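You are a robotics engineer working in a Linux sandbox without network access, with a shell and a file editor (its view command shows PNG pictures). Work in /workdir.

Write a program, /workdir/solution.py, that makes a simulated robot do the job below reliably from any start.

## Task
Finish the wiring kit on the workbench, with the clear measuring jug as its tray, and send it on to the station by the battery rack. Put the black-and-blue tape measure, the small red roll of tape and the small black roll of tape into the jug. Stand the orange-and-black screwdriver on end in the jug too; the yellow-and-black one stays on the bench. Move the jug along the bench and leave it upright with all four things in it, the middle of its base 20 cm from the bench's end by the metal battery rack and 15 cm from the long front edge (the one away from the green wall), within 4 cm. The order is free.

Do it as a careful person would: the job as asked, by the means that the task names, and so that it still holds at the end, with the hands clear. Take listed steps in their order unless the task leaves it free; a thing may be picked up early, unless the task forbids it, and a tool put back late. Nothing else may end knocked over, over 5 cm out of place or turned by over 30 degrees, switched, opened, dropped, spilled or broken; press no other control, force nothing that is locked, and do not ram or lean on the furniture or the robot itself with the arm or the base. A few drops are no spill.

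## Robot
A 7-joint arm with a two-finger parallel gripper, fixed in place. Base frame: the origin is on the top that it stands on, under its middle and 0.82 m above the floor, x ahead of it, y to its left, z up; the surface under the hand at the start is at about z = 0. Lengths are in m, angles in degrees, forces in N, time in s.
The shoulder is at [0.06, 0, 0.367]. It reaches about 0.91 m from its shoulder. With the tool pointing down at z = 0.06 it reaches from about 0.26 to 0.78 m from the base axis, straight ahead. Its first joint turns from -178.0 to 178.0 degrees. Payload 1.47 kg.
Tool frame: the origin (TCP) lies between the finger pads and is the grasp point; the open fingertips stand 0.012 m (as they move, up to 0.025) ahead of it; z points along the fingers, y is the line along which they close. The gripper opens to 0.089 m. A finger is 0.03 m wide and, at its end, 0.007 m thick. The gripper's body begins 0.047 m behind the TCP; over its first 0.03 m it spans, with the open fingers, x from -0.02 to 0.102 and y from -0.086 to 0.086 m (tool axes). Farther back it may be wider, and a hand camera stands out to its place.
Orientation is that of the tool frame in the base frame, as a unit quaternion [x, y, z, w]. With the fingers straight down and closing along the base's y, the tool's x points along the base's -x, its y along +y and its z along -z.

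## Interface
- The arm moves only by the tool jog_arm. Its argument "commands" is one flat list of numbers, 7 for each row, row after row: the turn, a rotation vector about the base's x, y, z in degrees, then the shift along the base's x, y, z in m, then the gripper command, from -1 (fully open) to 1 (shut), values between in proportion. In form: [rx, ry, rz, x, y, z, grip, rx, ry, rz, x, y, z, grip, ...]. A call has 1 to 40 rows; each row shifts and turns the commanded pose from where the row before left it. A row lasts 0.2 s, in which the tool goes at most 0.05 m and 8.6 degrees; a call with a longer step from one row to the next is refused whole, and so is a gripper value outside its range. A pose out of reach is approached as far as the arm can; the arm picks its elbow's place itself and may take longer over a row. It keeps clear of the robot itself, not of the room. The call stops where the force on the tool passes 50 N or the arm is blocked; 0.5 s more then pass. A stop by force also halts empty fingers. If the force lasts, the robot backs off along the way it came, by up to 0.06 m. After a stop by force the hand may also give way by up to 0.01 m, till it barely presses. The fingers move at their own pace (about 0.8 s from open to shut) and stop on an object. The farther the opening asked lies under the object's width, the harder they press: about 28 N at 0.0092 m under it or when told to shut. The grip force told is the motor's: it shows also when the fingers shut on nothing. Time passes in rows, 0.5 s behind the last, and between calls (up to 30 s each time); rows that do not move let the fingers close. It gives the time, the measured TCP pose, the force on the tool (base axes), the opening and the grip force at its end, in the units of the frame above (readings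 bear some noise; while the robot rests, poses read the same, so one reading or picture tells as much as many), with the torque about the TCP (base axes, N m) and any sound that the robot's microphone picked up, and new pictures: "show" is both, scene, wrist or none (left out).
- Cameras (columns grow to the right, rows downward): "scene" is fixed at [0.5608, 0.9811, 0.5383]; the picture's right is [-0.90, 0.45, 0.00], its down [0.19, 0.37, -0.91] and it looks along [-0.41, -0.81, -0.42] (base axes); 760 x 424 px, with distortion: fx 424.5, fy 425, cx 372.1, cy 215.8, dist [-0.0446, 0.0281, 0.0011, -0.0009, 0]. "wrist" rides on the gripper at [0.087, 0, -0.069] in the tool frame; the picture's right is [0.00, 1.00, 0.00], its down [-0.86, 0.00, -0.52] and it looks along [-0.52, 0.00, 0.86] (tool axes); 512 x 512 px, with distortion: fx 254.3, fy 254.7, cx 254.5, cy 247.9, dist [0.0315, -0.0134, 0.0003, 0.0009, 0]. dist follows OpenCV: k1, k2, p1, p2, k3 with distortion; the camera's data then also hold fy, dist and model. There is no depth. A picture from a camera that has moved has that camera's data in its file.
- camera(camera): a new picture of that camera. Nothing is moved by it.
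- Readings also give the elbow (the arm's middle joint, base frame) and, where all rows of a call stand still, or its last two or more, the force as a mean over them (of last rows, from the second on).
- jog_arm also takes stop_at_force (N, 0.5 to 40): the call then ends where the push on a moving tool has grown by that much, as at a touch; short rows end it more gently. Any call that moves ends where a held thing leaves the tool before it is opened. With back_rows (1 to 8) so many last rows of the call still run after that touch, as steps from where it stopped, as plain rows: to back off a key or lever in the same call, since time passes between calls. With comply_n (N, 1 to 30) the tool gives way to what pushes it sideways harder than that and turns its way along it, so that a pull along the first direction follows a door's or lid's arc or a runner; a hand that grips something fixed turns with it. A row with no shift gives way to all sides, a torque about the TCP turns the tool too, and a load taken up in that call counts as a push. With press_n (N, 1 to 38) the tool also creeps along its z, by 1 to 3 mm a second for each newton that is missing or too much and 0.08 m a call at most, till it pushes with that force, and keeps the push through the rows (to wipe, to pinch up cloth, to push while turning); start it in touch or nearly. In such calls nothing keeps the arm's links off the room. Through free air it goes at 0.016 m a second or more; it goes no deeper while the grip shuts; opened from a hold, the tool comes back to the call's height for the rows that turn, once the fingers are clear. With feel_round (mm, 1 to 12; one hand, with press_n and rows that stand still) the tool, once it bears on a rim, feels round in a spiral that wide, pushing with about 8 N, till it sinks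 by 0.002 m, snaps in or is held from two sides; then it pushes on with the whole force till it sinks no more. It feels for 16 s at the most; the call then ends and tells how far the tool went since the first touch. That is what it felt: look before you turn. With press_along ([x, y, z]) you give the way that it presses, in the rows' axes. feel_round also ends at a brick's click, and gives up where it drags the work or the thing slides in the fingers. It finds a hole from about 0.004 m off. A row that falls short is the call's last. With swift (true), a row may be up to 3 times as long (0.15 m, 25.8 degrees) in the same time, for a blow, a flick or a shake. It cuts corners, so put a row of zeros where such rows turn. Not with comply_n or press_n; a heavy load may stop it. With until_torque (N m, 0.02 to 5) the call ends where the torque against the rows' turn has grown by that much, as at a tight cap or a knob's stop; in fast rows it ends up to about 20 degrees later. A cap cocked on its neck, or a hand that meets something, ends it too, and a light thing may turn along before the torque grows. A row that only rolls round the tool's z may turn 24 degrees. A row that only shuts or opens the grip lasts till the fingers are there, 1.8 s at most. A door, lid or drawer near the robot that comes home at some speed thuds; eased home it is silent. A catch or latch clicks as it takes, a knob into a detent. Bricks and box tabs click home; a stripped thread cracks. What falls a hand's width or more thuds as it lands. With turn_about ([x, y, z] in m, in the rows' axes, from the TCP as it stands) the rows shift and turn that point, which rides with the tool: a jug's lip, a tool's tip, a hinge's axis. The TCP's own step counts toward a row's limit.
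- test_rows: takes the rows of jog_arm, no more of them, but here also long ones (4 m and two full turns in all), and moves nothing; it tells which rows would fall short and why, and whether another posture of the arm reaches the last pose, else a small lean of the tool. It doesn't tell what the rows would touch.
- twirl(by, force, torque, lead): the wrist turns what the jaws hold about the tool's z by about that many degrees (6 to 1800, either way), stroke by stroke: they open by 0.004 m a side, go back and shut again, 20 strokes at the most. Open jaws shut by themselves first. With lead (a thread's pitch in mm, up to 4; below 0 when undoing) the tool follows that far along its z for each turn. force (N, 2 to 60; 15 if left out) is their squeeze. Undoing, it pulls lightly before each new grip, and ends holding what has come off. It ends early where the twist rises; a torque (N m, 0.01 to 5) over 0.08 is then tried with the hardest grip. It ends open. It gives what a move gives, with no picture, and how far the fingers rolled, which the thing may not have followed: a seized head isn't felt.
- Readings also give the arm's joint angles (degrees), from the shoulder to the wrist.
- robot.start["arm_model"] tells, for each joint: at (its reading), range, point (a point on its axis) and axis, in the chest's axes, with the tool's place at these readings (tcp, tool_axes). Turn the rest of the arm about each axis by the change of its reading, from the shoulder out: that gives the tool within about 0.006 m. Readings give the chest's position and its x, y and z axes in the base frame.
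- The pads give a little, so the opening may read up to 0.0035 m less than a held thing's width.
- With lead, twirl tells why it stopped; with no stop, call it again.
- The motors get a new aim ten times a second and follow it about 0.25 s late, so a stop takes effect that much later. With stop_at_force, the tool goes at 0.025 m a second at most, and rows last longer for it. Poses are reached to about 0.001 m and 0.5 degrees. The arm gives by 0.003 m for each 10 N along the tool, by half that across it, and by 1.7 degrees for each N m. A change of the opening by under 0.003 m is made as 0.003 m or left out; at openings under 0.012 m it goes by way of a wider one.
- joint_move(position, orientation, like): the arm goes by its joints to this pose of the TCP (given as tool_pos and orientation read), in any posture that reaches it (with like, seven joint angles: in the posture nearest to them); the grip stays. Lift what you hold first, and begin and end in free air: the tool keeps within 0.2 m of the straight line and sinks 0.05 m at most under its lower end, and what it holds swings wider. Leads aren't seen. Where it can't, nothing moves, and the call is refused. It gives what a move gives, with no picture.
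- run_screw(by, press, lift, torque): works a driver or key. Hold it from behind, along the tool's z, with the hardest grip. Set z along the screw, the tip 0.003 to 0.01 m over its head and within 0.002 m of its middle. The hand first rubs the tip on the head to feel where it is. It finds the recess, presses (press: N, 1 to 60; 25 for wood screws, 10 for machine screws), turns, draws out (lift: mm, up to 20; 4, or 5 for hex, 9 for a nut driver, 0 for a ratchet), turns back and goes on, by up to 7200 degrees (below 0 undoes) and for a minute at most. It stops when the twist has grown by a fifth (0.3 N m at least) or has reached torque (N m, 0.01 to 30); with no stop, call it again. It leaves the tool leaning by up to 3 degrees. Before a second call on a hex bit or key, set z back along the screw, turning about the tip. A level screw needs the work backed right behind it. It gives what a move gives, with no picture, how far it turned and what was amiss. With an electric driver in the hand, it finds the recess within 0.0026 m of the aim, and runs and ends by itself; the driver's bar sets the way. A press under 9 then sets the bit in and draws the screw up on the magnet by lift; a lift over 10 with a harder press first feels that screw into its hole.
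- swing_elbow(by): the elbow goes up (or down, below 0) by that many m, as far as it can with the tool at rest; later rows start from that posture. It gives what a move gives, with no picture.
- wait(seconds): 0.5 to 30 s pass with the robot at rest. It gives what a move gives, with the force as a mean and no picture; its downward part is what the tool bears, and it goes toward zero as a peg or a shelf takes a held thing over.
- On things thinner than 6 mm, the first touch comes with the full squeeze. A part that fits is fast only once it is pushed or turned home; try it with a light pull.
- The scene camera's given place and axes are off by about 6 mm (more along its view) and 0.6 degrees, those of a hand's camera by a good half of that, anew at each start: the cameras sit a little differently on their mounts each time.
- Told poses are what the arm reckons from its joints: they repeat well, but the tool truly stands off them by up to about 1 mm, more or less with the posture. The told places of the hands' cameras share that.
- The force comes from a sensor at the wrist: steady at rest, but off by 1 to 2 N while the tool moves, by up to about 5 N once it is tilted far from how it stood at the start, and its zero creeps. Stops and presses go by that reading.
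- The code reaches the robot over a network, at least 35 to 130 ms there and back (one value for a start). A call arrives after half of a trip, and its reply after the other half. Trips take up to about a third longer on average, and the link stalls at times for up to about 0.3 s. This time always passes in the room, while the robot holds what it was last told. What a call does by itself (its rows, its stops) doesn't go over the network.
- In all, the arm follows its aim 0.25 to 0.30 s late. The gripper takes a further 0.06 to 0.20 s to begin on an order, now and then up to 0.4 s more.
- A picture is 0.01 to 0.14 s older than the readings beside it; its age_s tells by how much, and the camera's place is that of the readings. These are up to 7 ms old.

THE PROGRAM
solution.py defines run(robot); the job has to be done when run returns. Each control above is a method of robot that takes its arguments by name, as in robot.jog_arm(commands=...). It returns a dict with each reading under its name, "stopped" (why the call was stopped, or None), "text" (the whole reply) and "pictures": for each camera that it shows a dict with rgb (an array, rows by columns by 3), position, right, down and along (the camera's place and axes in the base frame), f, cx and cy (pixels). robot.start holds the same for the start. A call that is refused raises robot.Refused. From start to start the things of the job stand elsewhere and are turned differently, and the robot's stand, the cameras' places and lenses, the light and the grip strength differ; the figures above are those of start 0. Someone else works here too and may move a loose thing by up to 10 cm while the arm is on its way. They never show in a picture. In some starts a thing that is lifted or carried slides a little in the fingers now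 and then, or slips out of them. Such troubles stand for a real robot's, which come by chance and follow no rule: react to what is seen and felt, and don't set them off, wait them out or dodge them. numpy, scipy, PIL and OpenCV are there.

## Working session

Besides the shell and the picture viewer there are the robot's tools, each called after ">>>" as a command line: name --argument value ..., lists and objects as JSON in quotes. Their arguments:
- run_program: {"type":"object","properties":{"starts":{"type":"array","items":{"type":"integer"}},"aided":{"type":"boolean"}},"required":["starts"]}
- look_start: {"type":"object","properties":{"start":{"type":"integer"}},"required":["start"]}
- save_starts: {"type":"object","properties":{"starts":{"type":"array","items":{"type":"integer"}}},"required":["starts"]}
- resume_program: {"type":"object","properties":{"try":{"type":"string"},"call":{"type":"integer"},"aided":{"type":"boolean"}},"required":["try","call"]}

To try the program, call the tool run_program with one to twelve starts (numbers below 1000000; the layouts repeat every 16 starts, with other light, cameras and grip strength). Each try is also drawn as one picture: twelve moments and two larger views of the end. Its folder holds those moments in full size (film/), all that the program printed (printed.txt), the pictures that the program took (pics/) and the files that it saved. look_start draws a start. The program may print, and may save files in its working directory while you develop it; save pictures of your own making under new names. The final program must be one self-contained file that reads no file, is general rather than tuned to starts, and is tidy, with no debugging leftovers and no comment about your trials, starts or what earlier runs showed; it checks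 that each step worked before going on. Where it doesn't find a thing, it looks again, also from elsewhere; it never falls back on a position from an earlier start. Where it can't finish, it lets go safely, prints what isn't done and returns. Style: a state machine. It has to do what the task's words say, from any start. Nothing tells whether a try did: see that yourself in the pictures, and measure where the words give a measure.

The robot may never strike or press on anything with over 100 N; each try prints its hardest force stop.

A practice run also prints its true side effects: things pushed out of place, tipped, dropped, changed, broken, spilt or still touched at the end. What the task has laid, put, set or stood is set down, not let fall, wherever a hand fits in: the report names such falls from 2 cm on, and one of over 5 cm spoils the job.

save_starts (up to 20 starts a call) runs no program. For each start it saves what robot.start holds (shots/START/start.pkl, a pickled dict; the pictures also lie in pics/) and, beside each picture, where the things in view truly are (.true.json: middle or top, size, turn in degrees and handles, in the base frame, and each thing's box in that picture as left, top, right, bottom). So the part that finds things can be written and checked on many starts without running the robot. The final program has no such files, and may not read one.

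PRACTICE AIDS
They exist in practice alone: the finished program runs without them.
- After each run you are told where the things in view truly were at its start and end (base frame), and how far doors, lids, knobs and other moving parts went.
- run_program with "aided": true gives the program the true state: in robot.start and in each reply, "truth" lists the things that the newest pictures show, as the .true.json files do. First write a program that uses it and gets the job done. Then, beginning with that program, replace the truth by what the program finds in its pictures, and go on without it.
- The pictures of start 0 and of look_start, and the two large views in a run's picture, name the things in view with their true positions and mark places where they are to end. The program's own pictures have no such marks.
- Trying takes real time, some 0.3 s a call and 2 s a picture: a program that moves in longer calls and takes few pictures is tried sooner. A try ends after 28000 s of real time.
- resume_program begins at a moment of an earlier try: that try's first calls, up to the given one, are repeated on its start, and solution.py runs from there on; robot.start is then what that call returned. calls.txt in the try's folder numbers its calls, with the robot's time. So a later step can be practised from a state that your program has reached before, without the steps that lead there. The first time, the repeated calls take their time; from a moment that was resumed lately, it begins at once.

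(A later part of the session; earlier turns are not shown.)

>>> run_program --starts '[55,56,57,58,59,60,61,62]' --aided true

```text
start 55: the program ran to its end; ended at 334 s after 216 calls; force stops 0; side effects: none; picture: runs/017_start55/film.png
truly, at the start (base frame, m): tape measure middle [0.23, 0.382, 0.033], turned -97.0 degrees; measuring jug middle [0.35, 0.058, 0.073], turned -170.0 degrees; insulating tape middle [0.307, 0.293, 0.01], turned 173.0 degrees; insulating tape middle [0.392, 0.542, 0.01], turned -23.0 degrees; cross screwdriver middle [0.249, -0.196, 0.015], turned 133.0 degrees; workbench top [0.0, -0.18, 0.0], turned 90.0 degrees; wing nut of the black inverter clamp middle [0.127, 0.35, 0.008], turned to 0.0 degrees (shut 0.0, open 180.0)
truly, at the end (base frame, m): tape measure middle [0.278, 0.576, 0.075], turned -98.0 degrees; measuring jug middle [0.261, 0.572, 0.073], turned -172.0 degrees; insulating tape middle [0.278, 0.587, 0.032], turned -138.0 degrees; insulating tape middle [0.278, 0.584, 0.013], turned 25.0 degrees; cross screwdriver middle [0.243, 0.556, 0.1], turned 106.0 degrees; workbench top [0.0, -0.18, 0.0], turned 90.0 degrees; black inverter clamp middle [0.11, 0.379, 0.007], turned 90.0 degrees; wing nut of the black inverter clamp middle [0.127, 0.35, 0.008], turned to 0.0 degrees (shut 0.0, open 180.0); spanner middle [0.094, 0.685, 0.004], turned 155.0 degrees; wing nut of the right red link clamp middle [0.118, 0.291, 0.008], turned to -0.0 degrees (shut 0.0, open 180.0); right red link clamp middle [0.135, 0.261, 0.007], turned -90.0 degrees
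truly, parts that move: wing nut of the black inverter clamp turns from 0 (shut) to 180 (open) degrees: 0 at the start, 0 to 0 on the way, 0 at the end; wing nut of the right red link clamp turns from 0 (shut) to 180 (open) degrees: -0 at the start, -0 to -0 on the way, -0 at the end; wing nut of the right black link clamp turns from 0 (shut) to 180 (open) degrees: -0 at the start, -0 to -0 on the way, -0 at the end; wing nut of the left red link clamp turns from 0 (shut) to 180 (open) degrees: 0 at the start, 0 to 0 on the way, 0 at the end; multimeter dial turns from -50 (shut) to 50 (open) degrees: 0 at the start, 0 to 0 on the way, 0 at the end; wing nut of the left black link clamp turns from 0 (shut) to 180 (open) degrees: 0 at the start, 0 to 0 on the way, 0 at the end; right bench drawer slides from 0 (shut) to 360 (open) mm: 0 at the start, 0 to 0 on the way, 0 at the end; middle bench drawer slides from 0 (shut) to 360 (open) mm: 0 at the start, 0 to 0 on the way, 0 at the end
PLACED black roll [0.4  0.39] -8
PLACED tape measure [0.33  0.526] 50
PLACED red roll [0.237 0.241] -17
PLACED jug [0.267 0.028] 126
PLACED screwdriver [ 0.279 -0.184] 136
SCRAMBLED at 153.9
Done: the jug stands at its place with all four things in it.

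start 56: the program ran to its end; ended at 391 s after 255 calls; force stops 0; side effects: none; picture: runs/017_start56/film.png
truly, at the start (base frame, m): tape measure middle [0.226, 0.552, 0.033], turned 0.0 degrees; measuring jug middle [0.35, 0.068, 0.073], turned 91.0 degrees; insulating tape middle [0.202, 0.387, 0.01], turned -125.0 degrees; insulating tape middle [0.294, 0.237, 0.01], turned 114.0 degrees; cross screwdriver middle [0.292, -0.299, 0.015], turned -177.0 degrees; workbench top [0.0, -0.18, 0.0], turned 90.0 degrees; black inverter clamp middle [0.11, 0.379, 0.007], turned 90.0 degrees; wing nut of the black inverter clamp middle [0.127, 0.349, 0.008], turned to 0.0 degrees (shut 0.0, open 180.0); red post cover middle [-0.204, 0.249, 0.188], turned 0.0 degrees; wing nut of the right red link clamp middle [0.118, 0.291, 0.008], turned to -0.0 degrees (shut 0.0, open 180.0); wing nut of the right black link clamp middle [0.048, 0.291, 0.008], turned to -0.0 degrees (shut 0.0, open 180.0); right black link clamp middle [0.065, 0.261, 0.007], turned -90.0 degrees; right red link clamp middle [0.135, 0.261, 0.007], turned -90.0 degrees
truly, at the end (base frame, m): tape measure middle [0.268, 0.572, 0.075], turned 61.0 degrees; measuring jug middle [0.254, 0.568, 0.073], turned 178.0 degrees; insulating tape middle [0.269, 0.57, 0.032], turned -19.0 degrees; insulating tape middle [0.267, 0.569, 0.013], turned 153.0 degrees; cross screwdriver middle [0.233, 0.558, 0.1], turned 99.0 degrees; workbench top [0.0, -0.18, 0.0], turned 90.0 degrees; black inverter clamp middle [0.11, 0.379, 0.007], turned 90.0 degrees; wing nut of the black inverter clamp middle [0.127, 0.349, 0.008], turned to 0.0 degrees (shut 0.0, open 180.0); spanner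 middle [0.094, 0.685, 0.004], turned 155.0 degrees; wing nut of the right red link clamp middle [0.118, 0.291, 0.008], turned to -0.0 degrees (shut 0.0, open 180.0); right red link clamp middle [0.135, 0.261, 0.007], turned -90.0 degrees
truly, parts that move: wing nut of the black inverter clamp turns from 0 (shut) to 180 (open) degrees: 0 at the start, 0 to 0 on the way, 0 at the end; wing nut of the right red link clamp turns from 0 (shut) to 180 (open) degrees: -0 at the start, -0 to -0 on the way, -0 at the end; wing nut of the right black link clamp turns from 0 (shut) to 180 (open) degrees: -0 at the start, -0 to -0 on the way, -0 at the end; wing nut of the left red link clamp turns from 0 (shut) to 180 (open) degrees: 0 at the start, 0 to 0 on the way, 0 at the end; multimeter dial turns from -50 (shut) to 50 (open) degrees: 0 at the start, 0 to 0 on the way, 0 at the end; wing nut of the left black link clamp turns from 0 (shut) to 180 (open) degrees: 0 at the start, 0 to 0 on the way, 0 at the end; right bench drawer slides from 0 (shut) to 360 (open) mm: 0 at the start, 0 to 0 on the way, 0 at the end; middle bench drawer slides from 0 (shut) to 360 (open) mm: 0 at the start, 0 to 0 on the way, 0 at the end
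PLACED tape measure [0.195 0.622] 33
PLACED black roll [0.242 0.225] 25
PLACED red roll [0.359 0.406] 78
PLACED jug [0.356 0.016] 155
Setback: the arm was stopped: stopped in row 3: the held thing left the tool; the commanded pose is now the measured one
PLACED screwdriver [ 0.294 -0.373] 44
SCRAMBLED at 196.2
Done: the jug stands at its place with all four things in it.

start 57: the program ran to its end; ended at 355 s after 220 calls; force stops 0; side effects: none; picture: runs/017_start57/film.png
truly, at the start (base frame, m): tape measure middle [0.354, 0.354, 0.033], turned 69.0 degrees; measuring jug middle [0.257, 0.087, 0.073], turned -122.0 degrees; insulating tape middle [0.25, 0.267, 0.01], turned 130.0 degrees; insulating tape middle [0.347, 0.483, 0.01], turned -10.0 degrees; cross screwdriver middle [0.328, -0.393, 0.015], turned 9.0 degrees; workbench top [0.0, -0.13, 0.0], turned 90.0 degrees
truly, at the end (base frame, m): tape measure middle [0.27, 0.616, 0.075], turned 81.0 degrees; measuring jug middle [0.282, 0.62, 0.073], turned 37.0 degrees; insulating tape middle [0.269, 0.615, 0.032], turned -91.0 degrees; insulating tape middle [0.268, 0.613, 0.013], turned 46.0 degrees; cross screwdriver middle [0.285, 0.58, 0.098], turned 29.0 degrees; workbench top [0.0, -0.13, 0.0], turned 90.0 degrees; black inverter clamp middle [0.11, 0.429, 0.007], turned 90.0 degrees; wing nut of the black inverter clamp middle [0.127, 0.4, 0.008], turned to 0.0 degrees (shut 0.0, open 180.0); wing nut of the right red link clamp middle [0.118, 0.341, 0.008], turned to -0.0 degrees (shut 0.0, open 180.0); spanner middle [0.094, 0.735, 0.004], turned 155.0 degrees; right red link clamp middle [0.135, 0.311, 0.007], turned -90.0 degrees
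truly, parts that move: wing nut of the black inverter clamp turns from 0 (shut) to 180 (open) degrees: 0 at the start, 0 to 0 on the way, 0 at the end; wing nut of the right red link clamp turns from 0 (shut) to 180 (open) degrees: -0 at the start, -0 to -0 on the way, -0 at the end; wing nut of the right black link clamp turns from 0 (shut) to 180 (open) degrees: -0 at the start, -0 to -0 on the way, -0 at the end; multimeter dial turns from -50 (shut) to 50 (open) degrees: 0 at the start, 0 to 0 on the way, 0 at the end; wing nut of the left red link clamp turns from 0 (shut) to 180 (open) degrees: 0 at the start, 0 to 0 on the way, 0 at the end; wing nut of the left black link clamp turns from 0 (shut) to 180 (open) degrees: 0 at the start, 0 to 0 on the way, 0 at the end; right bench drawer slides from 0 (shut) to 360 (open) mm: 0 at the start, 0 to 0 on the way, 0 at the end; middle bench drawer slides from 0 (shut) to 360 (open) mm: 0 at the start, 0 to 0 on the way, 0 at the end
PLACED tape measure [0.356 0.55 ] 12
PLACED black roll [0.388 0.416] -24
PLACED red roll [0.213 0.414] 61
PLACED jug [0.301 0.048] -48
PLACED screwdriver [ 0.267 -0.334] 18
SCRAMBLED at 163.4
Done: the jug stands at its place with all four things in it.

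start 58: the program ran to its end; ended at 358 s after 222 calls; force stops 0; side effects: none; picture: runs/017_start58/film.png
truly, at the start (base frame, m): tape measure middle [0.343, 0.614, 0.033], turned -126.0 degrees; measuring jug middle [0.258, 0.118, 0.073], turned 28.0 degrees; insulating tape middle [0.393, 0.45, 0.01], turned -11.0 degrees; insulating tape middle [0.175, 0.6, 0.01], turned -147.0 degrees; cross screwdriver middle [0.242, -0.219, 0.015], turned 55.0 degrees; workbench top [0.0, -0.13, 0.0], turned 90.0 degrees; red post cover middle [-0.204, 0.299, 0.188], turned 0.0 degrees; handle of battery zero four two one middle [-0.312, 0.17, 0.197], turned to -0.0 degrees (shut 0.0, open 92.0); wing nut of the right black link clamp middle [0.048, 0.341, 0.008], turned to -0.0 degrees (shut 0.0, open 180.0); red inverter lead middle [-0.116, 0.413, 0.007]; right black link clamp middle [0.065, 0.311, 0.007], turned -90.0 degrees; masking tape middle [-0.389, 0.214, 0.645], turned -101.0 degrees
truly, at the end (base frame, m): tape measure middle [0.281, 0.617, 0.075], turned -95.0 degrees; measuring jug middle [0.284, 0.605, 0.073], turned -62.0 degrees; insulating tape middle [0.281, 0.61, 0.032], turned -125.0 degrees; insulating tape middle [0.28, 0.614, 0.013], turned 47.0 degrees; cross screwdriver middle [0.253, 0.61, 0.097], turned 74.0 degrees; workbench top [0.0, -0.13, 0.0], turned 90.0 degrees; black inverter clamp middle [0.11, 0.429, 0.007], turned 90.0 degrees; wing nut of the black inverter clamp middle [0.127, 0.399, 0.008], turned to 0.0 degrees (shut 0.0, open 180.0); wing nut of the right red link clamp middle [0.118, 0.341, 0.008], turned to -0.0 degrees (shut 0.0, open 180.0); spanner middle [0.094, 0.735, 0.004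], turned 155.0 degrees; right red link clamp middle [0.135, 0.311, 0.007], turned -90.0 degrees
truly, parts that move: handle of battery zero four two one turns from 0 (shut) to 92 (open) degrees: -0 at the start, -0 to -0 on the way, -0 at the end; wing nut of the right black link clamp turns from 0 (shut) to 180 (open) degrees: -0 at the start, -0 to -0 on the way, -0 at the end; wing nut of the black inverter clamp turns from 0 (shut) to 180 (open) degrees: 0 at the start, 0 to 0 on the way, 0 at the end; wing nut of the right red link clamp turns from 0 (shut) to 180 (open) degrees: -0 at the start, -0 to -0 on the way, -0 at the end; multimeter dial turns from -50 (shut) to 50 (open) degrees: 0 at the start, 0 to 0 on the way, 0 at the end; wing nut of the left red link clamp turns from 0 (shut) to 180 (open) degrees: 0 at the start, 0 to 0 on the way, 0 at the end; wing nut of the left black link clamp turns from 0 (shut) to 180 (open) degrees: 0 at the start, 0 to 0 on the way, 0 at the end; right bench drawer slides from 0 (shut) to 360 (open) mm: 0 at the start, 0 to 0 on the way, 0 at the end
PLACED red roll [0.252 0.282] -21
PLACED tape measure [0.281 0.409] 158
PLACED black roll [0.369 0.5  ] -68
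PLACED jug [0.25  0.018] 34
PLACED screwdriver [ 0.332 -0.327] -164
SCRAMBLED at 162.8
Done: the jug stands at its place with all four things in it.

start 59: the program ran to its end; ended at 368 s after 219 calls; force stops 0; side effects: none; picture: runs/017_start59/film.png
truly, at the start (base frame, m): tape measure middle [0.35, 0.473, 0.033], turned 161.0 degrees; measuring jug middle [0.27, 0.046, 0.073], turned 76.0 degrees; insulating tape middle [0.223, 0.275, 0.01], turned 85.0 degrees; insulating tape middle [0.319, 0.324, 0.01], turned -80.0 degrees; cross screwdriver middle [0.327, -0.381, 0.015], turned 21.0 degrees; workbench top [0.0, -0.13, 0.0], turned 90.0 degrees
truly, at the end (base frame, m): tape measure middle [0.274, 0.615, 0.075], turned 76.0 degrees; measuring jug middle [0.278, 0.628, 0.073], turned 69.0 degrees; insulating tape middle [0.273, 0.616, 0.032], turned -38.0 degrees; insulating tape middle [0.274, 0.612, 0.013], turned -64.0 degrees; cross screwdriver middle [0.293, 0.584, 0.1], turned 43.0 degrees; workbench top [0.0, -0.13, 0.0], turned 90.0 degrees; black inverter clamp middle [0.11, 0.429, 0.007], turned 90.0 degrees; wing nut of the black inverter clamp middle [0.127, 0.4, 0.008], turned to 0.0 degrees (shut 0.0, open 180.0); wing nut of the right red link clamp middle [0.118, 0.341, 0.008], turned to -0.0 degrees (shut 0.0, open 180.0); spanner middle [0.094, 0.735, 0.004], turned 155.0 degrees; right red link clamp middle [0.135, 0.311, 0.007], turned -90.0 degrees
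truly, parts that move: wing nut of the black inverter clamp turns from 0 (shut) to 180 (open) degrees: 0 at the start, 0 to 0 on the way, 0 at the end; wing nut of the right red link clamp turns from 0 (shut) to 180 (open) degrees: -0 at the start, -0 to -0 on the way, -0 at the end; wing nut of the right black link clamp turns from 0 (shut) to 180 (open) degrees: -0 at the start, -0 to -0 on the way, -0 at the end; multimeter dial turns from -50 (shut) to 50 (open) degrees: 0 at the start, 0 to 0 on the way, 0 at the end; wing nut of the left red link clamp turns from 0 (shut) to 180 (open) degrees: 0 at the start, 0 to 0 on the way, 0 at the end; wing nut of the left black link clamp turns from 0 (shut) to 180 (open) degrees: 0 at the start, 0 to 0 on the way, 0 at the end; right bench drawer slides from 0 (shut) to 360 (open) mm: 0 at the start, 0 to 0 on the way, 0 at the end; middle bench drawer slides from 0 (shut) to 360 (open) mm: 0 at the start, 0 to 0 on the way, 0 at the end
PLACED black roll [0.245 0.533] 61
PLACED tape measure [0.333 0.439] 139
PLACED red roll [0.331 0.218] -79
PLACED jug [0.289 0.109] 112
PLACED screwdriver [ 0.295 -0.436] 126
SCRAMBLED at 173.4
Done: the jug stands at its place with all four things in it.

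start 60: the program ran to its end; ended at 362 s after 236 calls; force stops 0; side effects: none; picture: runs/017_start60/film.png
truly, at the start (base frame, m): tape measure middle [0.335, 0.686, 0.033], turned -123.0 degrees; measuring jug middle [0.266, 0.091, 0.073], turned -38.0 degrees; insulating tape middle [0.396, 0.384, 0.01], turned -108.0 degrees; insulating tape middle [0.253, 0.445, 0.01], turned 124.0 degrees; cross screwdriver middle [0.215, -0.183, 0.015], turned 74.0 degrees; right red link clamp middle [0.135, 0.311, 0.007], turned -90.0 degrees; wing nut of the right red link clamp middle [0.118, 0.341, 0.008], turned to -0.0 degrees (shut 0.0, open 180.0); wing nut of the black inverter clamp middle [0.127, 0.399, 0.008], turned to 0.0 degrees (shut 0.0, open 180.0); black inverter clamp middle [0.11, 0.429, 0.007], turned 90.0 degrees; right black link clamp middle [0.065, 0.311, 0.007], turned -90.0 degrees; wing nut of the right black link clamp middle [0.048, 0.341, 0.008], turned to -0.0 degrees (shut 0.0, open 180.0)
truly, at the end (base frame, m): tape measure middle [0.282, 0.617, 0.075], turned -116.0 degrees; measuring jug middle [0.287, 0.606, 0.073], turned -50.0 degrees; insulating tape middle [0.285, 0.619, 0.032], turned -58.0 degrees; insulating tape middle [0.287, 0.616, 0.013], turned -158.0 degrees; cross screwdriver middle [0.246, 0.61, 0.098], turned 89.0 degrees; black inverter clamp middle [0.11, 0.429, 0.007], turned 90.0 degrees; wing nut of the black inverter clamp middle [0.127, 0.399, 0.008], turned to 0.0 degrees (shut 0.0, open 180.0); wing nut of the right red link clamp middle [0.118, 0.341, 0.008], turned to -0.0 degrees (shut 0.0, open 180.0); spanner middle [0.094, 0.735, 0.004], turned 155.0 degrees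; right red link clamp middle [0.135, 0.311, 0.007], turned -90.0 degrees
truly, parts that move: wing nut of the right red link clamp turns from 0 (shut) to 180 (open) degrees: -0 at the start, -0 to -0 on the way, -0 at the end; wing nut of the black inverter clamp turns from 0 (shut) to 180 (open) degrees: 0 at the start, 0 to 0 on the way, 0 at the end; wing nut of the right black link clamp turns from 0 (shut) to 180 (open) degrees: -0 at the start, -0 to -0 on the way, -0 at the end; multimeter dial turns from -50 (shut) to 50 (open) degrees: 0 at the start, 0 to 0 on the way, 0 at the end; wing nut of the left red link clamp turns from 0 (shut) to 180 (open) degrees: 0 at the start, 0 to 0 on the way, 0 at the end; wing nut of the left black link clamp turns from 0 (shut) to 180 (open) degrees: 0 at the start, 0 to 0 on the way, 0 at the end; right bench drawer slides from 0 (shut) to 360 (open) mm: 0 at the start, 0 to 0 on the way, 0 at the end; middle bench drawer slides from 0 (shut) to 360 (open) mm: 0 at the start, 0 to 0 on the way, 0 at the end
PLACED black roll [0.229 0.459] 8
PLACED red roll [0.383 0.224] -24
PLACED tape measure [0.285 0.334] -19
PLACED jug [0.297 0.062] -115
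PLACED screwdriver [ 0.265 -0.384] 44
SCRAMBLED at 156.7
Setback: the fingers met something on the way to the red roll
Done: the jug stands at its place with all four things in it.

start 61: the program ran to its end; ended at 389 s after 255 calls; force stops 0; side effects: none; picture: runs/017_start61/film.png
truly, at the start (base frame, m): tape measure middle [0.395, 0.483, 0.033], turned 63.0 degrees; measuring jug middle [0.356, 0.116, 0.073], turned 88.0 degrees; insulating tape middle [0.243, 0.441, 0.01], turned -31.0 degrees; insulating tape middle [0.176, 0.592, 0.01], turned 149.0 degrees; cross screwdriver middle [0.376, -0.121, 0.015], turned -90.0 degrees; workbench top [0.0, -0.13, 0.0], turned 90.0 degrees
truly, at the end (base frame, m): tape measure middle [0.265, 0.628, 0.075], turned 86.0 degrees; measuring jug middle [0.267, 0.64, 0.073], turned 110.0 degrees; insulating tape middle [0.267, 0.629, 0.032], turned -37.0 degrees; insulating tape middle [0.265, 0.629, 0.013], turned -142.0 degrees; cross screwdriver middle [0.29, 0.595, 0.096], turned 51.0 degrees; workbench top [0.0, -0.13, 0.0], turned 90.0 degrees; black inverter clamp middle [0.11, 0.429, 0.007], turned 90.0 degrees; wing nut of the black inverter clamp middle [0.127, 0.4, 0.008], turned to 0.0 degrees (shut 0.0, open 180.0); spanner middle [0.094, 0.735, 0.004], turned 155.0 degrees; wing nut of the right red link clamp middle [0.118, 0.341, 0.008], turned to -0.0 degrees (shut 0.0, open 180.0); right red link clamp middle [0.135, 0.311, 0.007], turned -90.0 degrees
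truly, parts that move: wing nut of the black inverter clamp turns from 0 (shut) to 180 (open) degrees: 0 at the start, 0 to 0 on the way, 0 at the end; wing nut of the right red link clamp turns from 0 (shut) to 180 (open) degrees: -0 at the start, -0 to -0 on the way, -0 at the end; wing nut of the right black link clamp turns from 0 (shut) to 180 (open) degrees: -0 at the start, -0 to -0 on the way, -0 at the end; multimeter dial turns from -50 (shut) to 50 (open) degrees: 0 at the start, 0 to 0 on the way, 0 at the end; wing nut of the left red link clamp turns from 0 (shut) to 180 (open) degrees: 0 at the start, 0 to 0 on the way, 0 at the end; wing nut of the left black link clamp turns from 0 (shut) to 180 (open) degrees: 0 at the start, 0 to 0 on the way, 0 at the end; right bench drawer slides from 0 (shut) to 360 (open) mm: 0 at the start, 0 to 0 on the way, 0 at the end; wing nut of the red inverter clamp turns from 0 (shut) to 180 (open) degrees: 0 at the start, 0 to 0 on the way, 0 at the end
PLACED black roll [0.201 0.584] 1
PLACED red roll [0.194 0.424] -76
PLACED tape measure [0.37 0.55] 29
PLACED jug [0.319 0.131] 43
PLACED screwdriver [ 0.27  -0.425] -179
SCRAMBLED at 159.8
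Setback: the arm was stopped: stopped in row 4: the held thing left the tool; the commanded pose is now the measured one
Setback: the arm was stopped: stopped in row 13: the held thing left the tool; the commanded pose is now the measured one
Done: the jug stands at its place with all four things in it.

start 62: the program ran to its end; ended at 348 s after 216 calls; force stops 0; side effects: none; picture: runs/017_start62/film.png
truly, at the start (base frame, m): tape measure middle [0.293, 0.452, 0.033], turned -49.0 degrees; measuring jug middle [0.33, 0.087, 0.073], turned -83.0 degrees; insulating tape middle [0.199, 0.165, 0.01], turned 163.0 degrees; insulating tape middle [0.273, 0.297, 0.01], turned -175.0 degrees; cross screwdriver middle [0.3, -0.434, 0.015], turned 79.0 degrees; workbench top [0.0, -0.18, 0.0], turned 90.0 degrees; black inverter clamp middle [0.11, 0.379, 0.007], turned 90.0 degrees; wing nut of the black inverter clamp middle [0.127, 0.349, 0.008], turned to 0.0 degrees (shut 0.0, open 180.0); wing nut of the right red link clamp middle [0.118, 0.291, 0.008], turned to -0.0 degrees (shut 0.0, open 180.0); wing nut of the right black link clamp middle [0.048, 0.291, 0.008], turned to -0.0 degrees (shut 0.0, open 180.0); red post cover middle [-0.204, 0.249, 0.188], turned 0.0 degrees; black inverter lead middle [-0.042, 0.561, 0.006]; right black link clamp middle [0.065, 0.261, 0.007], turned -90.0 degrees; right red link clamp middle [0.135, 0.261, 0.007], turned -90.0 degrees; red inverter lead middle [-0.116, 0.363, 0.007]; red inverter clamp middle [-0.151, 0.46, 0.007], turned 0.0 degrees
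truly, at the end (base frame, m): tape measure middle [0.269, 0.568, 0.075], turned 82.0 degrees; measuring jug middle [0.269, 0.581, 0.073], turned 96.0 degrees; insulating tape middle [0.273, 0.564, 0.032], turned 130.0 degrees; cross screwdriver middle [0.237, 0.557, 0.099], turned 96.0 degrees; workbench top [0.0, -0.18, 0.0], turned 90.0 degrees; black inverter clamp middle [0.11, 0.379, 0.007], turned 90.0 degrees; wing nut of the black inverter clamp middle [0.127, 0.349, 0.008], turned to 0.0 degrees (shut 0.0, open 180.0); wing nut of the right red link clamp middle [0.118, 0.291, 0.008], turned to -0.0 degrees (shut 0.0, open 180.0); spanner middle [0.094, 0.685, 0.004], turned 155.0 degrees; right red link clamp middle [0.135, 0.261, 0.007], turned -90.0 degrees
truly, parts that move: wing nut of the black inverter clamp turns from 0 (shut) to 180 (open) degrees: 0 at the start, 0 to 0 on the way, 0 at the end; wing nut of the right red link clamp turns from 0 (shut) to 180 (open) degrees: -0 at the start, -0 to -0 on the way, -0 at the end; wing nut of the right black link clamp turns from 0 (shut) to 180 (open) degrees: -0 at the start, -0 to -0 on the way, -0 at the end; wing nut of the left red link clamp turns from 0 (shut) to 180 (open) degrees: 0 at the start, 0 to 0 on the way, 0 at the end; multimeter dial turns from -50 (shut) to 50 (open) degrees: 0 at the start, 0 to 0 on the way, 0 at the end; wing nut of the left black link clamp turns from 0 (shut) to 180 (open) degrees: 0 at the start, 0 to 0 on the way, 0 at the end; right bench drawer slides from 0 (shut) to 360 (open) mm: 0 at the start, 0 to 0 on the way, 0 at the end; middle bench drawer slides from 0 (shut) to 360 (open) mm: 0 at the start, 0 to 0 on the way, 0 at the end
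PLACED tape measure [0.385 0.505] 42
PLACED red roll [0.265 0.567] 89
PLACED black roll [0.219 0.375] -64
PLACED jug [0.251 0.02 ] -145
PLACED screwdriver [ 0.246 -0.192] 88
SCRAMBLED at 163.8
Done: the jug stands at its place with all four things in it.
```

```bash
cd /workdir; cat dev/build.sh; dev/build.sh final; wc -l solution.py; awk 'length>100{print FILENAME": "FNR}' solution.py; sed -n 1,330p solution.py
```

```text
#!/bin/bash
cd /workdir/dev
case $1 in
 dev) cat p1_base.py p2_arm.py p3_eyes.py p4_job.py hooks.py > ../solution.py;;
 sc) cat p1_base.py p2_arm.py p3_eyes.py p4_job.py hooks.py scramble.py $2 > ../solution.py;;
 final) cat p1_base.py p2_arm.py p3_eyes.py p4_job.py > ../solution.py;;
esac
cd ..; python -c "import ast;ast.parse(open('solution.py').read())" && wc -l solution.py
1397 solution.py
1397 solution.py
"""Packs the wiring kit into the measuring jug and takes the jug to the battery rack's end.

A pose is [x, y, z, yaw, pitch, roll]: at pitch = roll = 0 the fingers point straight down and
the tool's x (the camera's side) points along yaw; pitch swings the fingers toward that side,
and roll to the left of it.
"""
from collections import Counter
from dataclasses import dataclass, replace
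from itertools import product

import cv2
import numpy as np
from scipy import ndimage, optimize
from scipy.spatial.transform import Rotation

# The task's measures.
FROM_END, FROM_FRONT = 0.20, 0.15

# The robot.
SHOULDER = np.array([0.06, 0.0, 0.367])
PLATE = np.array([[-0.17, -0.14, 0.05], [0.14, 0.22, 0.10]])
COLUMN_RADIUS = 0.065
FULL_GAP = 0.089
FINGERS_DOWN = Rotation.from_euler("X", 180, degrees=True)
SAFE_HEIGHT, LOOK_HEIGHT, RAISED_HEIGHT = 0.27, 0.36, 0.42

# The things.
JUG_HEIGHT, JUG_RIM, JUG_BASE, JUG_FLOOR = 0.145, 0.060, 0.051, 0.004
JUG_SPOUT, JUG_HANDLE = 0.072, 0.101
ROLL_RADIUS, ROLL_HEIGHT = 0.031, 0.019
MEASURE_SIZE = (0.072, 0.032, 0.067)
DRIVER_LENGTH, DRIVER_RADIUS = 0.204, 0.016
SHAFT_SPOT = 0.042  # how far from the jug's axis the screwdriver's tip is set down
JUG, RED, BLACK, MEASURE, DRIVER = "jug", "red roll", "black roll", "tape measure", "screwdriver"


@dataclass
class Thing:
    """Where a thing is: yaw points along the jug's handle or to the screwdriver's tip.

    The tape measure and the screwdriver either lie flat or stand; score rates the sighting.
    """
    kind: str
    xy: np.ndarray
    yaw: float = 0.0
    flat: bool = True
    score: float = 0.0


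class Setback(Exception):
    """A step didn't work out; the state machine takes stock and tries again."""


class Blocked(Setback):
    """There is no way to do a step as things stand."""


# ---------------------------------------------------------------- geometry

def wrap(angle):
    return (np.asarray(angle) + 180.0) % 360.0 - 180.0


def heading(angle):
    return np.stack([np.cos(np.radians(angle)), np.sin(np.radians(angle))], -1)


def bearing(vector):
    vector = np.asarray(vector)
    return np.degrees(np.arctan2(vector[..., 1], vector[..., 0]))


def norm(vector):
    return np.linalg.norm(vector, axis=-1)


def pose_at(xy, z, yaw, pitch=0.0, roll=0.0):
    return np.array([xy[0], xy[1], z, yaw, pitch, roll], float)


def at_height(pose, z):
    return np.r_[pose[:2], z, pose[3:]]


def rotation(poses):
    angles = np.asarray(poses)[..., [3, 5, 4]] * [1, 1, -1]
    return Rotation.from_euler("ZXY", angles, degrees=True) * FINGERS_DOWN


def to_base(poses, points):
    """Points given in the tool frame, at one pose or many."""
    poses = np.asarray(poses)
    return points @ np.swapaxes(rotation(poses).as_matrix(), -1, -2) + poses[..., None, :3]


def to_tool(pose, points):
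    return (points - pose[:3]) @ rotation(pose).as_matrix()


def placed(points, xy, yaw):
    """Points given in a thing's own frame, in the base frame."""
    c, s = heading(yaw)
    return points @ np.array([[c, s, 0], [-s, c, 0], [0, 0, 1]]) + [xy[0], xy[1], 0]


def unplaced(points, xy, yaw):
    return placed(points - [xy[0], xy[1], 0], (0, 0), -yaw)


def circle(radius, z, count=24):
    return np.c_[radius * heading(np.arange(count) * 360 / count), np.full(count, z)]


def lattice(low, high, counts):
    return np.array(list(product(*map(np.linspace, low, high, counts))))


def azimuth(pose):
    return bearing(np.asarray(pose)[..., :2] - SHOULDER[:2])


def unwound(pose):
    """The same pose, with the yaw that the wrist gets to without passing its stop."""
    return np.r_[pose[:3], azimuth(pose) + wrap(pose[3] - azimuth(pose)), pose[4:]]


def densify(way, step, turn):
    poses = [way[0]]
    for a, b in zip(way, way[1:]):
        count = int(np.ceil(max(norm(b[:3] - a[:3]) / step, np.abs(b[3:] - a[3:]).sum() / turn)))
        poses += list(np.linspace(a, b, count + 1)[1:])
    return np.array(poses)


def fingertip(gap):
    """How far the fingertips stand ahead of the TCP; they swing on 55 mm links."""
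    return np.sqrt(0.055 ** 2 - (0.0355 - (FULL_GAP - gap) / 2) ** 2) - 0.030


def finger_points(gap):
    """Points on the finger and its knuckle on the tool's +y side."""
    inner, tip = gap / 2, fingertip(gap)
    outline = ((0.0, 0.007), (0.012, 0.011), (0.025, 0.012), (0.038, 0.018), (0.048, 0.026),
               (0.058, 0.035), (0.070, 0.047), (0.085, 0.040))
    return np.array([[x, y, tip - back] for back, thick in outline
                     for x in (-0.015, 0, 0.015) for y in (inner, inner + thick)])


def hand_points(gap):
    """Points on the whole hand and the wrist, in the tool frame."""
    finger = finger_points(gap)
    body = [lattice((-x, -0.05, z), (x, 0.05, z), (3, 7, 1))
            for x, z in ((0.02, -0.047), (0.027, -0.07), (0.036, -0.10), (0.038, -0.13))]
    wrist = [circle(0.042, z, 10) for z in np.arange(-0.16, -0.3, -0.03)]
    camera = lattice((0.074, -0.014, -0.10), (0.110, 0.014, -0.060), (3, 2, 3))
    strut = np.linspace((0.08, 0, -0.09), (0.04, 0, -0.125), 4)
    return np.vstack([finger, finger * [1, -1, 1], *body, *wrist, camera, strut])


def box_distance(points, low, high):
    out = np.maximum(np.subtract(low, points), np.subtract(points, high))
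    return norm(np.maximum(out, 0)) + np.minimum(out.max(-1), 0)


def extent(thing):
    """Length, width and height of a roll or the tape measure, as it rests."""
    if thing.kind != MEASURE:
        return 2 * ROLL_RADIUS, 2 * ROLL_RADIUS, ROLL_HEIGHT
    length, thick, height = MEASURE_SIZE
    return (length, height, thick) if thing.flat else (length, thick, height)


def jug_radius(z):
    return JUG_BASE + (JUG_RIM - JUG_BASE) * np.clip(z / JUG_HEIGHT, 0, 1)


def distance_to(thing, points):
    """Distance of points from a thing; the jug is hollow."""
    p = unplaced(points, thing.xy, thing.yaw)
    radius, z = norm(p[..., :2]), p[..., 2]
    if thing.kind == JUG:
        wall = np.hypot(radius - jug_radius(z) + 0.001, np.maximum(z - JUG_HEIGHT, 0)) - 0.001
        handle = box_distance(p, (JUG_RIM, -0.011, 0.03), (JUG_HANDLE, 0.011, 0.138))
        spout = box_distance(p, (-JUG_SPOUT, -0.015, 0.115), (-JUG_RIM, 0.015, JUG_HEIGHT))
        return np.minimum(wall, np.minimum(handle, spout))
    if thing.kind == DRIVER and not thing.flat:
        return np.maximum(radius - 0.025, z - DRIVER_LENGTH - JUG_FLOOR)
    if thing.kind == DRIVER:
        half = DRIVER_LENGTH / 2
        return np.minimum(box_distance(p, (-half, -0.017, -1), (0, 0.017, 0.031)),
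                          box_distance(p, (0, -0.004, -1), (half + 0.01, 0.004, 0.02)))
    length, width, height = extent(thing)
    return box_distance(p, (-length / 2, -width / 2, -1), (length / 2, width / 2, height))


def distance_to_stand(points):
    """Distance from the robot's own plate and column."""
    column = norm(points[..., :2] - SHOULDER[:2]) - COLUMN_RADIUS
    return np.minimum(box_distance(points, *PLATE), column)


def outline_points(thing):
    """Points on a thing as it rests, for keeping it clear of others while it is carried."""
    if thing.kind == JUG:
        parts = [circle(jug_radius(z), z) for z in np.linspace(0, JUG_HEIGHT, 6)]
        own = np.vstack(parts + [np.linspace((JUG_HANDLE, 0, 0.03), (JUG_HANDLE, 0, 0.135), 5)])
    elif thing.kind == DRIVER:
        half = DRIVER_LENGTH / 2
        own = np.vstack([lattice((-half, -0.015, 0), (0, 0.015, 0.03), (6, 2, 2)),
                         np.linspace((0, 0, 0.015), (half, 0, 0.015), 8)])
    elif thing.kind == MEASURE:
        length, width, height = 0.9 * np.array(extent(thing))
        own = lattice((-length / 2, -width / 2, 0), (length / 2, width / 2, height), (3, 3, 3))
    else:
        own = np.vstack([circle(ROLL_RADIUS, z, 12) for z in (0, ROLL_HEIGHT)])
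    return placed(own, thing.xy, thing.yaw)


# ---------------------------------------------------------------- the arm

class Arm:
    """Moves the tool along ways (lists of poses) and keeps the newest readings."""

    def __init__(self, robot):
        self.robot = robot
        self.reading = robot.start
        self.grip = -1.0

    @property
    def pose(self):
        turn = Rotation.from_quat(self.reading["orientation"]) * FINGERS_DOWN
        yaw, roll, pitch = turn.as_euler("ZXY", degrees=True)
        place, joints = self.reading["tool_pos"], self.reading["joint angles"]
        twist = np.clip(joints[6] + joints[4] * np.cos(np.radians(joints[5])), -150, 150)
        guess = azimuth(place) - twist
        return np.r_[place, guess + wrap(yaw - guess), -pitch, roll]

    @property
    def gap(self):
        return self.reading["finger_gap"]

    def _rows(self, way, step, turn):
        poses = densify([self.pose, *way], step, turn)
        turns = (rotation(poses[1:]) * rotation(poses[:-1]).inv()).as_rotvec(degrees=True)
        return np.c_[turns, np.diff(poses[:, :3], axis=0), np.full(len(turns), self.grip)]

    def _jog(self, rows, **options):
        self.reading = self.robot.jog_arm(commands=np.ravel(rows).tolist(), **options)
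        return self.reading["stopped"]

    def reaches(self, way):
        rows = self._rows(way, 0.3, 30.0)
        if len(rows) > 40:
            return False
        return "fall short" not in self.robot.test_rows(commands=rows.ravel().tolist())["text"]

    def follow(self, way, step=0.04, turn=7.5):
        rows = self._rows(way, step, turn)
        for first in range(0, len(rows), 40):
            if self._jog(rows[first:first + 40]):
                raise Setback(f"the arm was stopped: {self.reading['stopped']}")
        if norm(self.pose[:3] - way[-1][:3]) > 0.008:
            raise Setback("the arm fell short")

    def rise(self):
        """Goes up into free air; higher with the hand level, as the screwdriver may hang in it."""
        height = SAFE_HEIGHT if self.pose[4] < 45 else RAISED_HEIGHT
        if self.pose[2] < height - 0.01:
            self.follow([at_height(self.pose, height)])

    def swing_to(self, pose):
        """Goes to a pose in free air by the joints, which also straightens the arm's posture."""
        self.rise()
        try:
            self.reading = self.robot.joint_move(
                position=pose[:3].tolist(), orientation=rotation(pose).as_quat().tolist(),
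                like=plain_posture(pose))
        except self.robot.Refused:
            self.follow(route(self.pose, pose, SAFE_HEIGHT))
        if self.reading["stopped"]:
            raise Setback(f"the arm was stopped: {self.reading['stopped']}")

    def feel(self, goal, force):
        """Goes straight to goal, or to the first touch. Returns how much of the way is left."""
        step = max(0.005, norm(goal[:3] - self.pose[:3]) / 38)
        self._jog(self._rows([goal], step, 7.5), stop_at_force=force)
        return norm(self.pose[:3] - goal[:3])

    def set_gap(self, gap):
        self.grip = float(np.clip(1 - 2 * gap / FULL_GAP, -1, 1))
        self._jog([0, 0, 0, 0, 0, 0, self.grip])

    def weight(self):
        """The downward force on the tool, at rest."""
        self.reading = self.robot.wait(seconds=0.6)
        return -self.reading["wrist_force"][2]

    def picture(self):
        return self.robot.camera(camera="wrist")["pictures"]["wrist"]


def plain_posture(pose):
    """Joint angles, elbow up, for a pose whose fingers lie in the arm's upright plane."""
    upper, fore = 0.2977, 0.3512
    c, s = heading(pose[4])
    out = norm(pose[:2] - SHOULDER[:2]) - 0.247 * s - 0.076 * c
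    up = pose[2] - SHOULDER[2] + 0.247 * c - 0.076 * s
    span = np.clip(np.hypot(out, up), 0.1, 0.645)
    opening = np.arccos((upper ** 2 + span ** 2 - fore ** 2) / (2 * upper * span))
    bend = np.arccos((upper ** 2 + fore ** 2 - span ** 2) / (2 * upper * fore))
    shoulder, elbow = 79.8 - np.degrees(np.arctan2(up, out) + opening), 202.9 - np.degrees(bend)
    angles = [azimuth(pose), shoulder, 0, elbow, 0, 180 - shoulder - elbow - pose[4],
              azimuth(pose) - pose[3]]
    return [float(angle) for angle in angles]


def viewpoint(xy):
    """A pose from which the hand's camera sees xy from above."""
    distance, facing = norm(xy - SHOULDER[:2]), azimuth(xy)
    pitch = np.interp(distance, [0.20, 0.45, 0.71, 0.85], [-10, 15, 15, 28])
    out = np.clip(distance - 0.13, 0.32, 0.58) + 0.247 * np.sin(np.radians(pitch))
    return pose_at(SHOULDER[:2] + out * heading(facing), LOOK_HEIGHT, facing, pitch)


def route(start, goal, height):
    """Up to height, across (round the robot's column) and down to goal."""
    way = [at_height(start, max(start[2], height)), at_height(goal, max(goal[2], height))]
    a, b = way[0][:2] - SHOULDER[:2], way[1][:2] - SHOULDER[:2]
    share = np.clip(-a @ (b - a) / max((b - a) @ (b - a), 1e-9), 0, 1)
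    nearest = a + share * (b - a)
```

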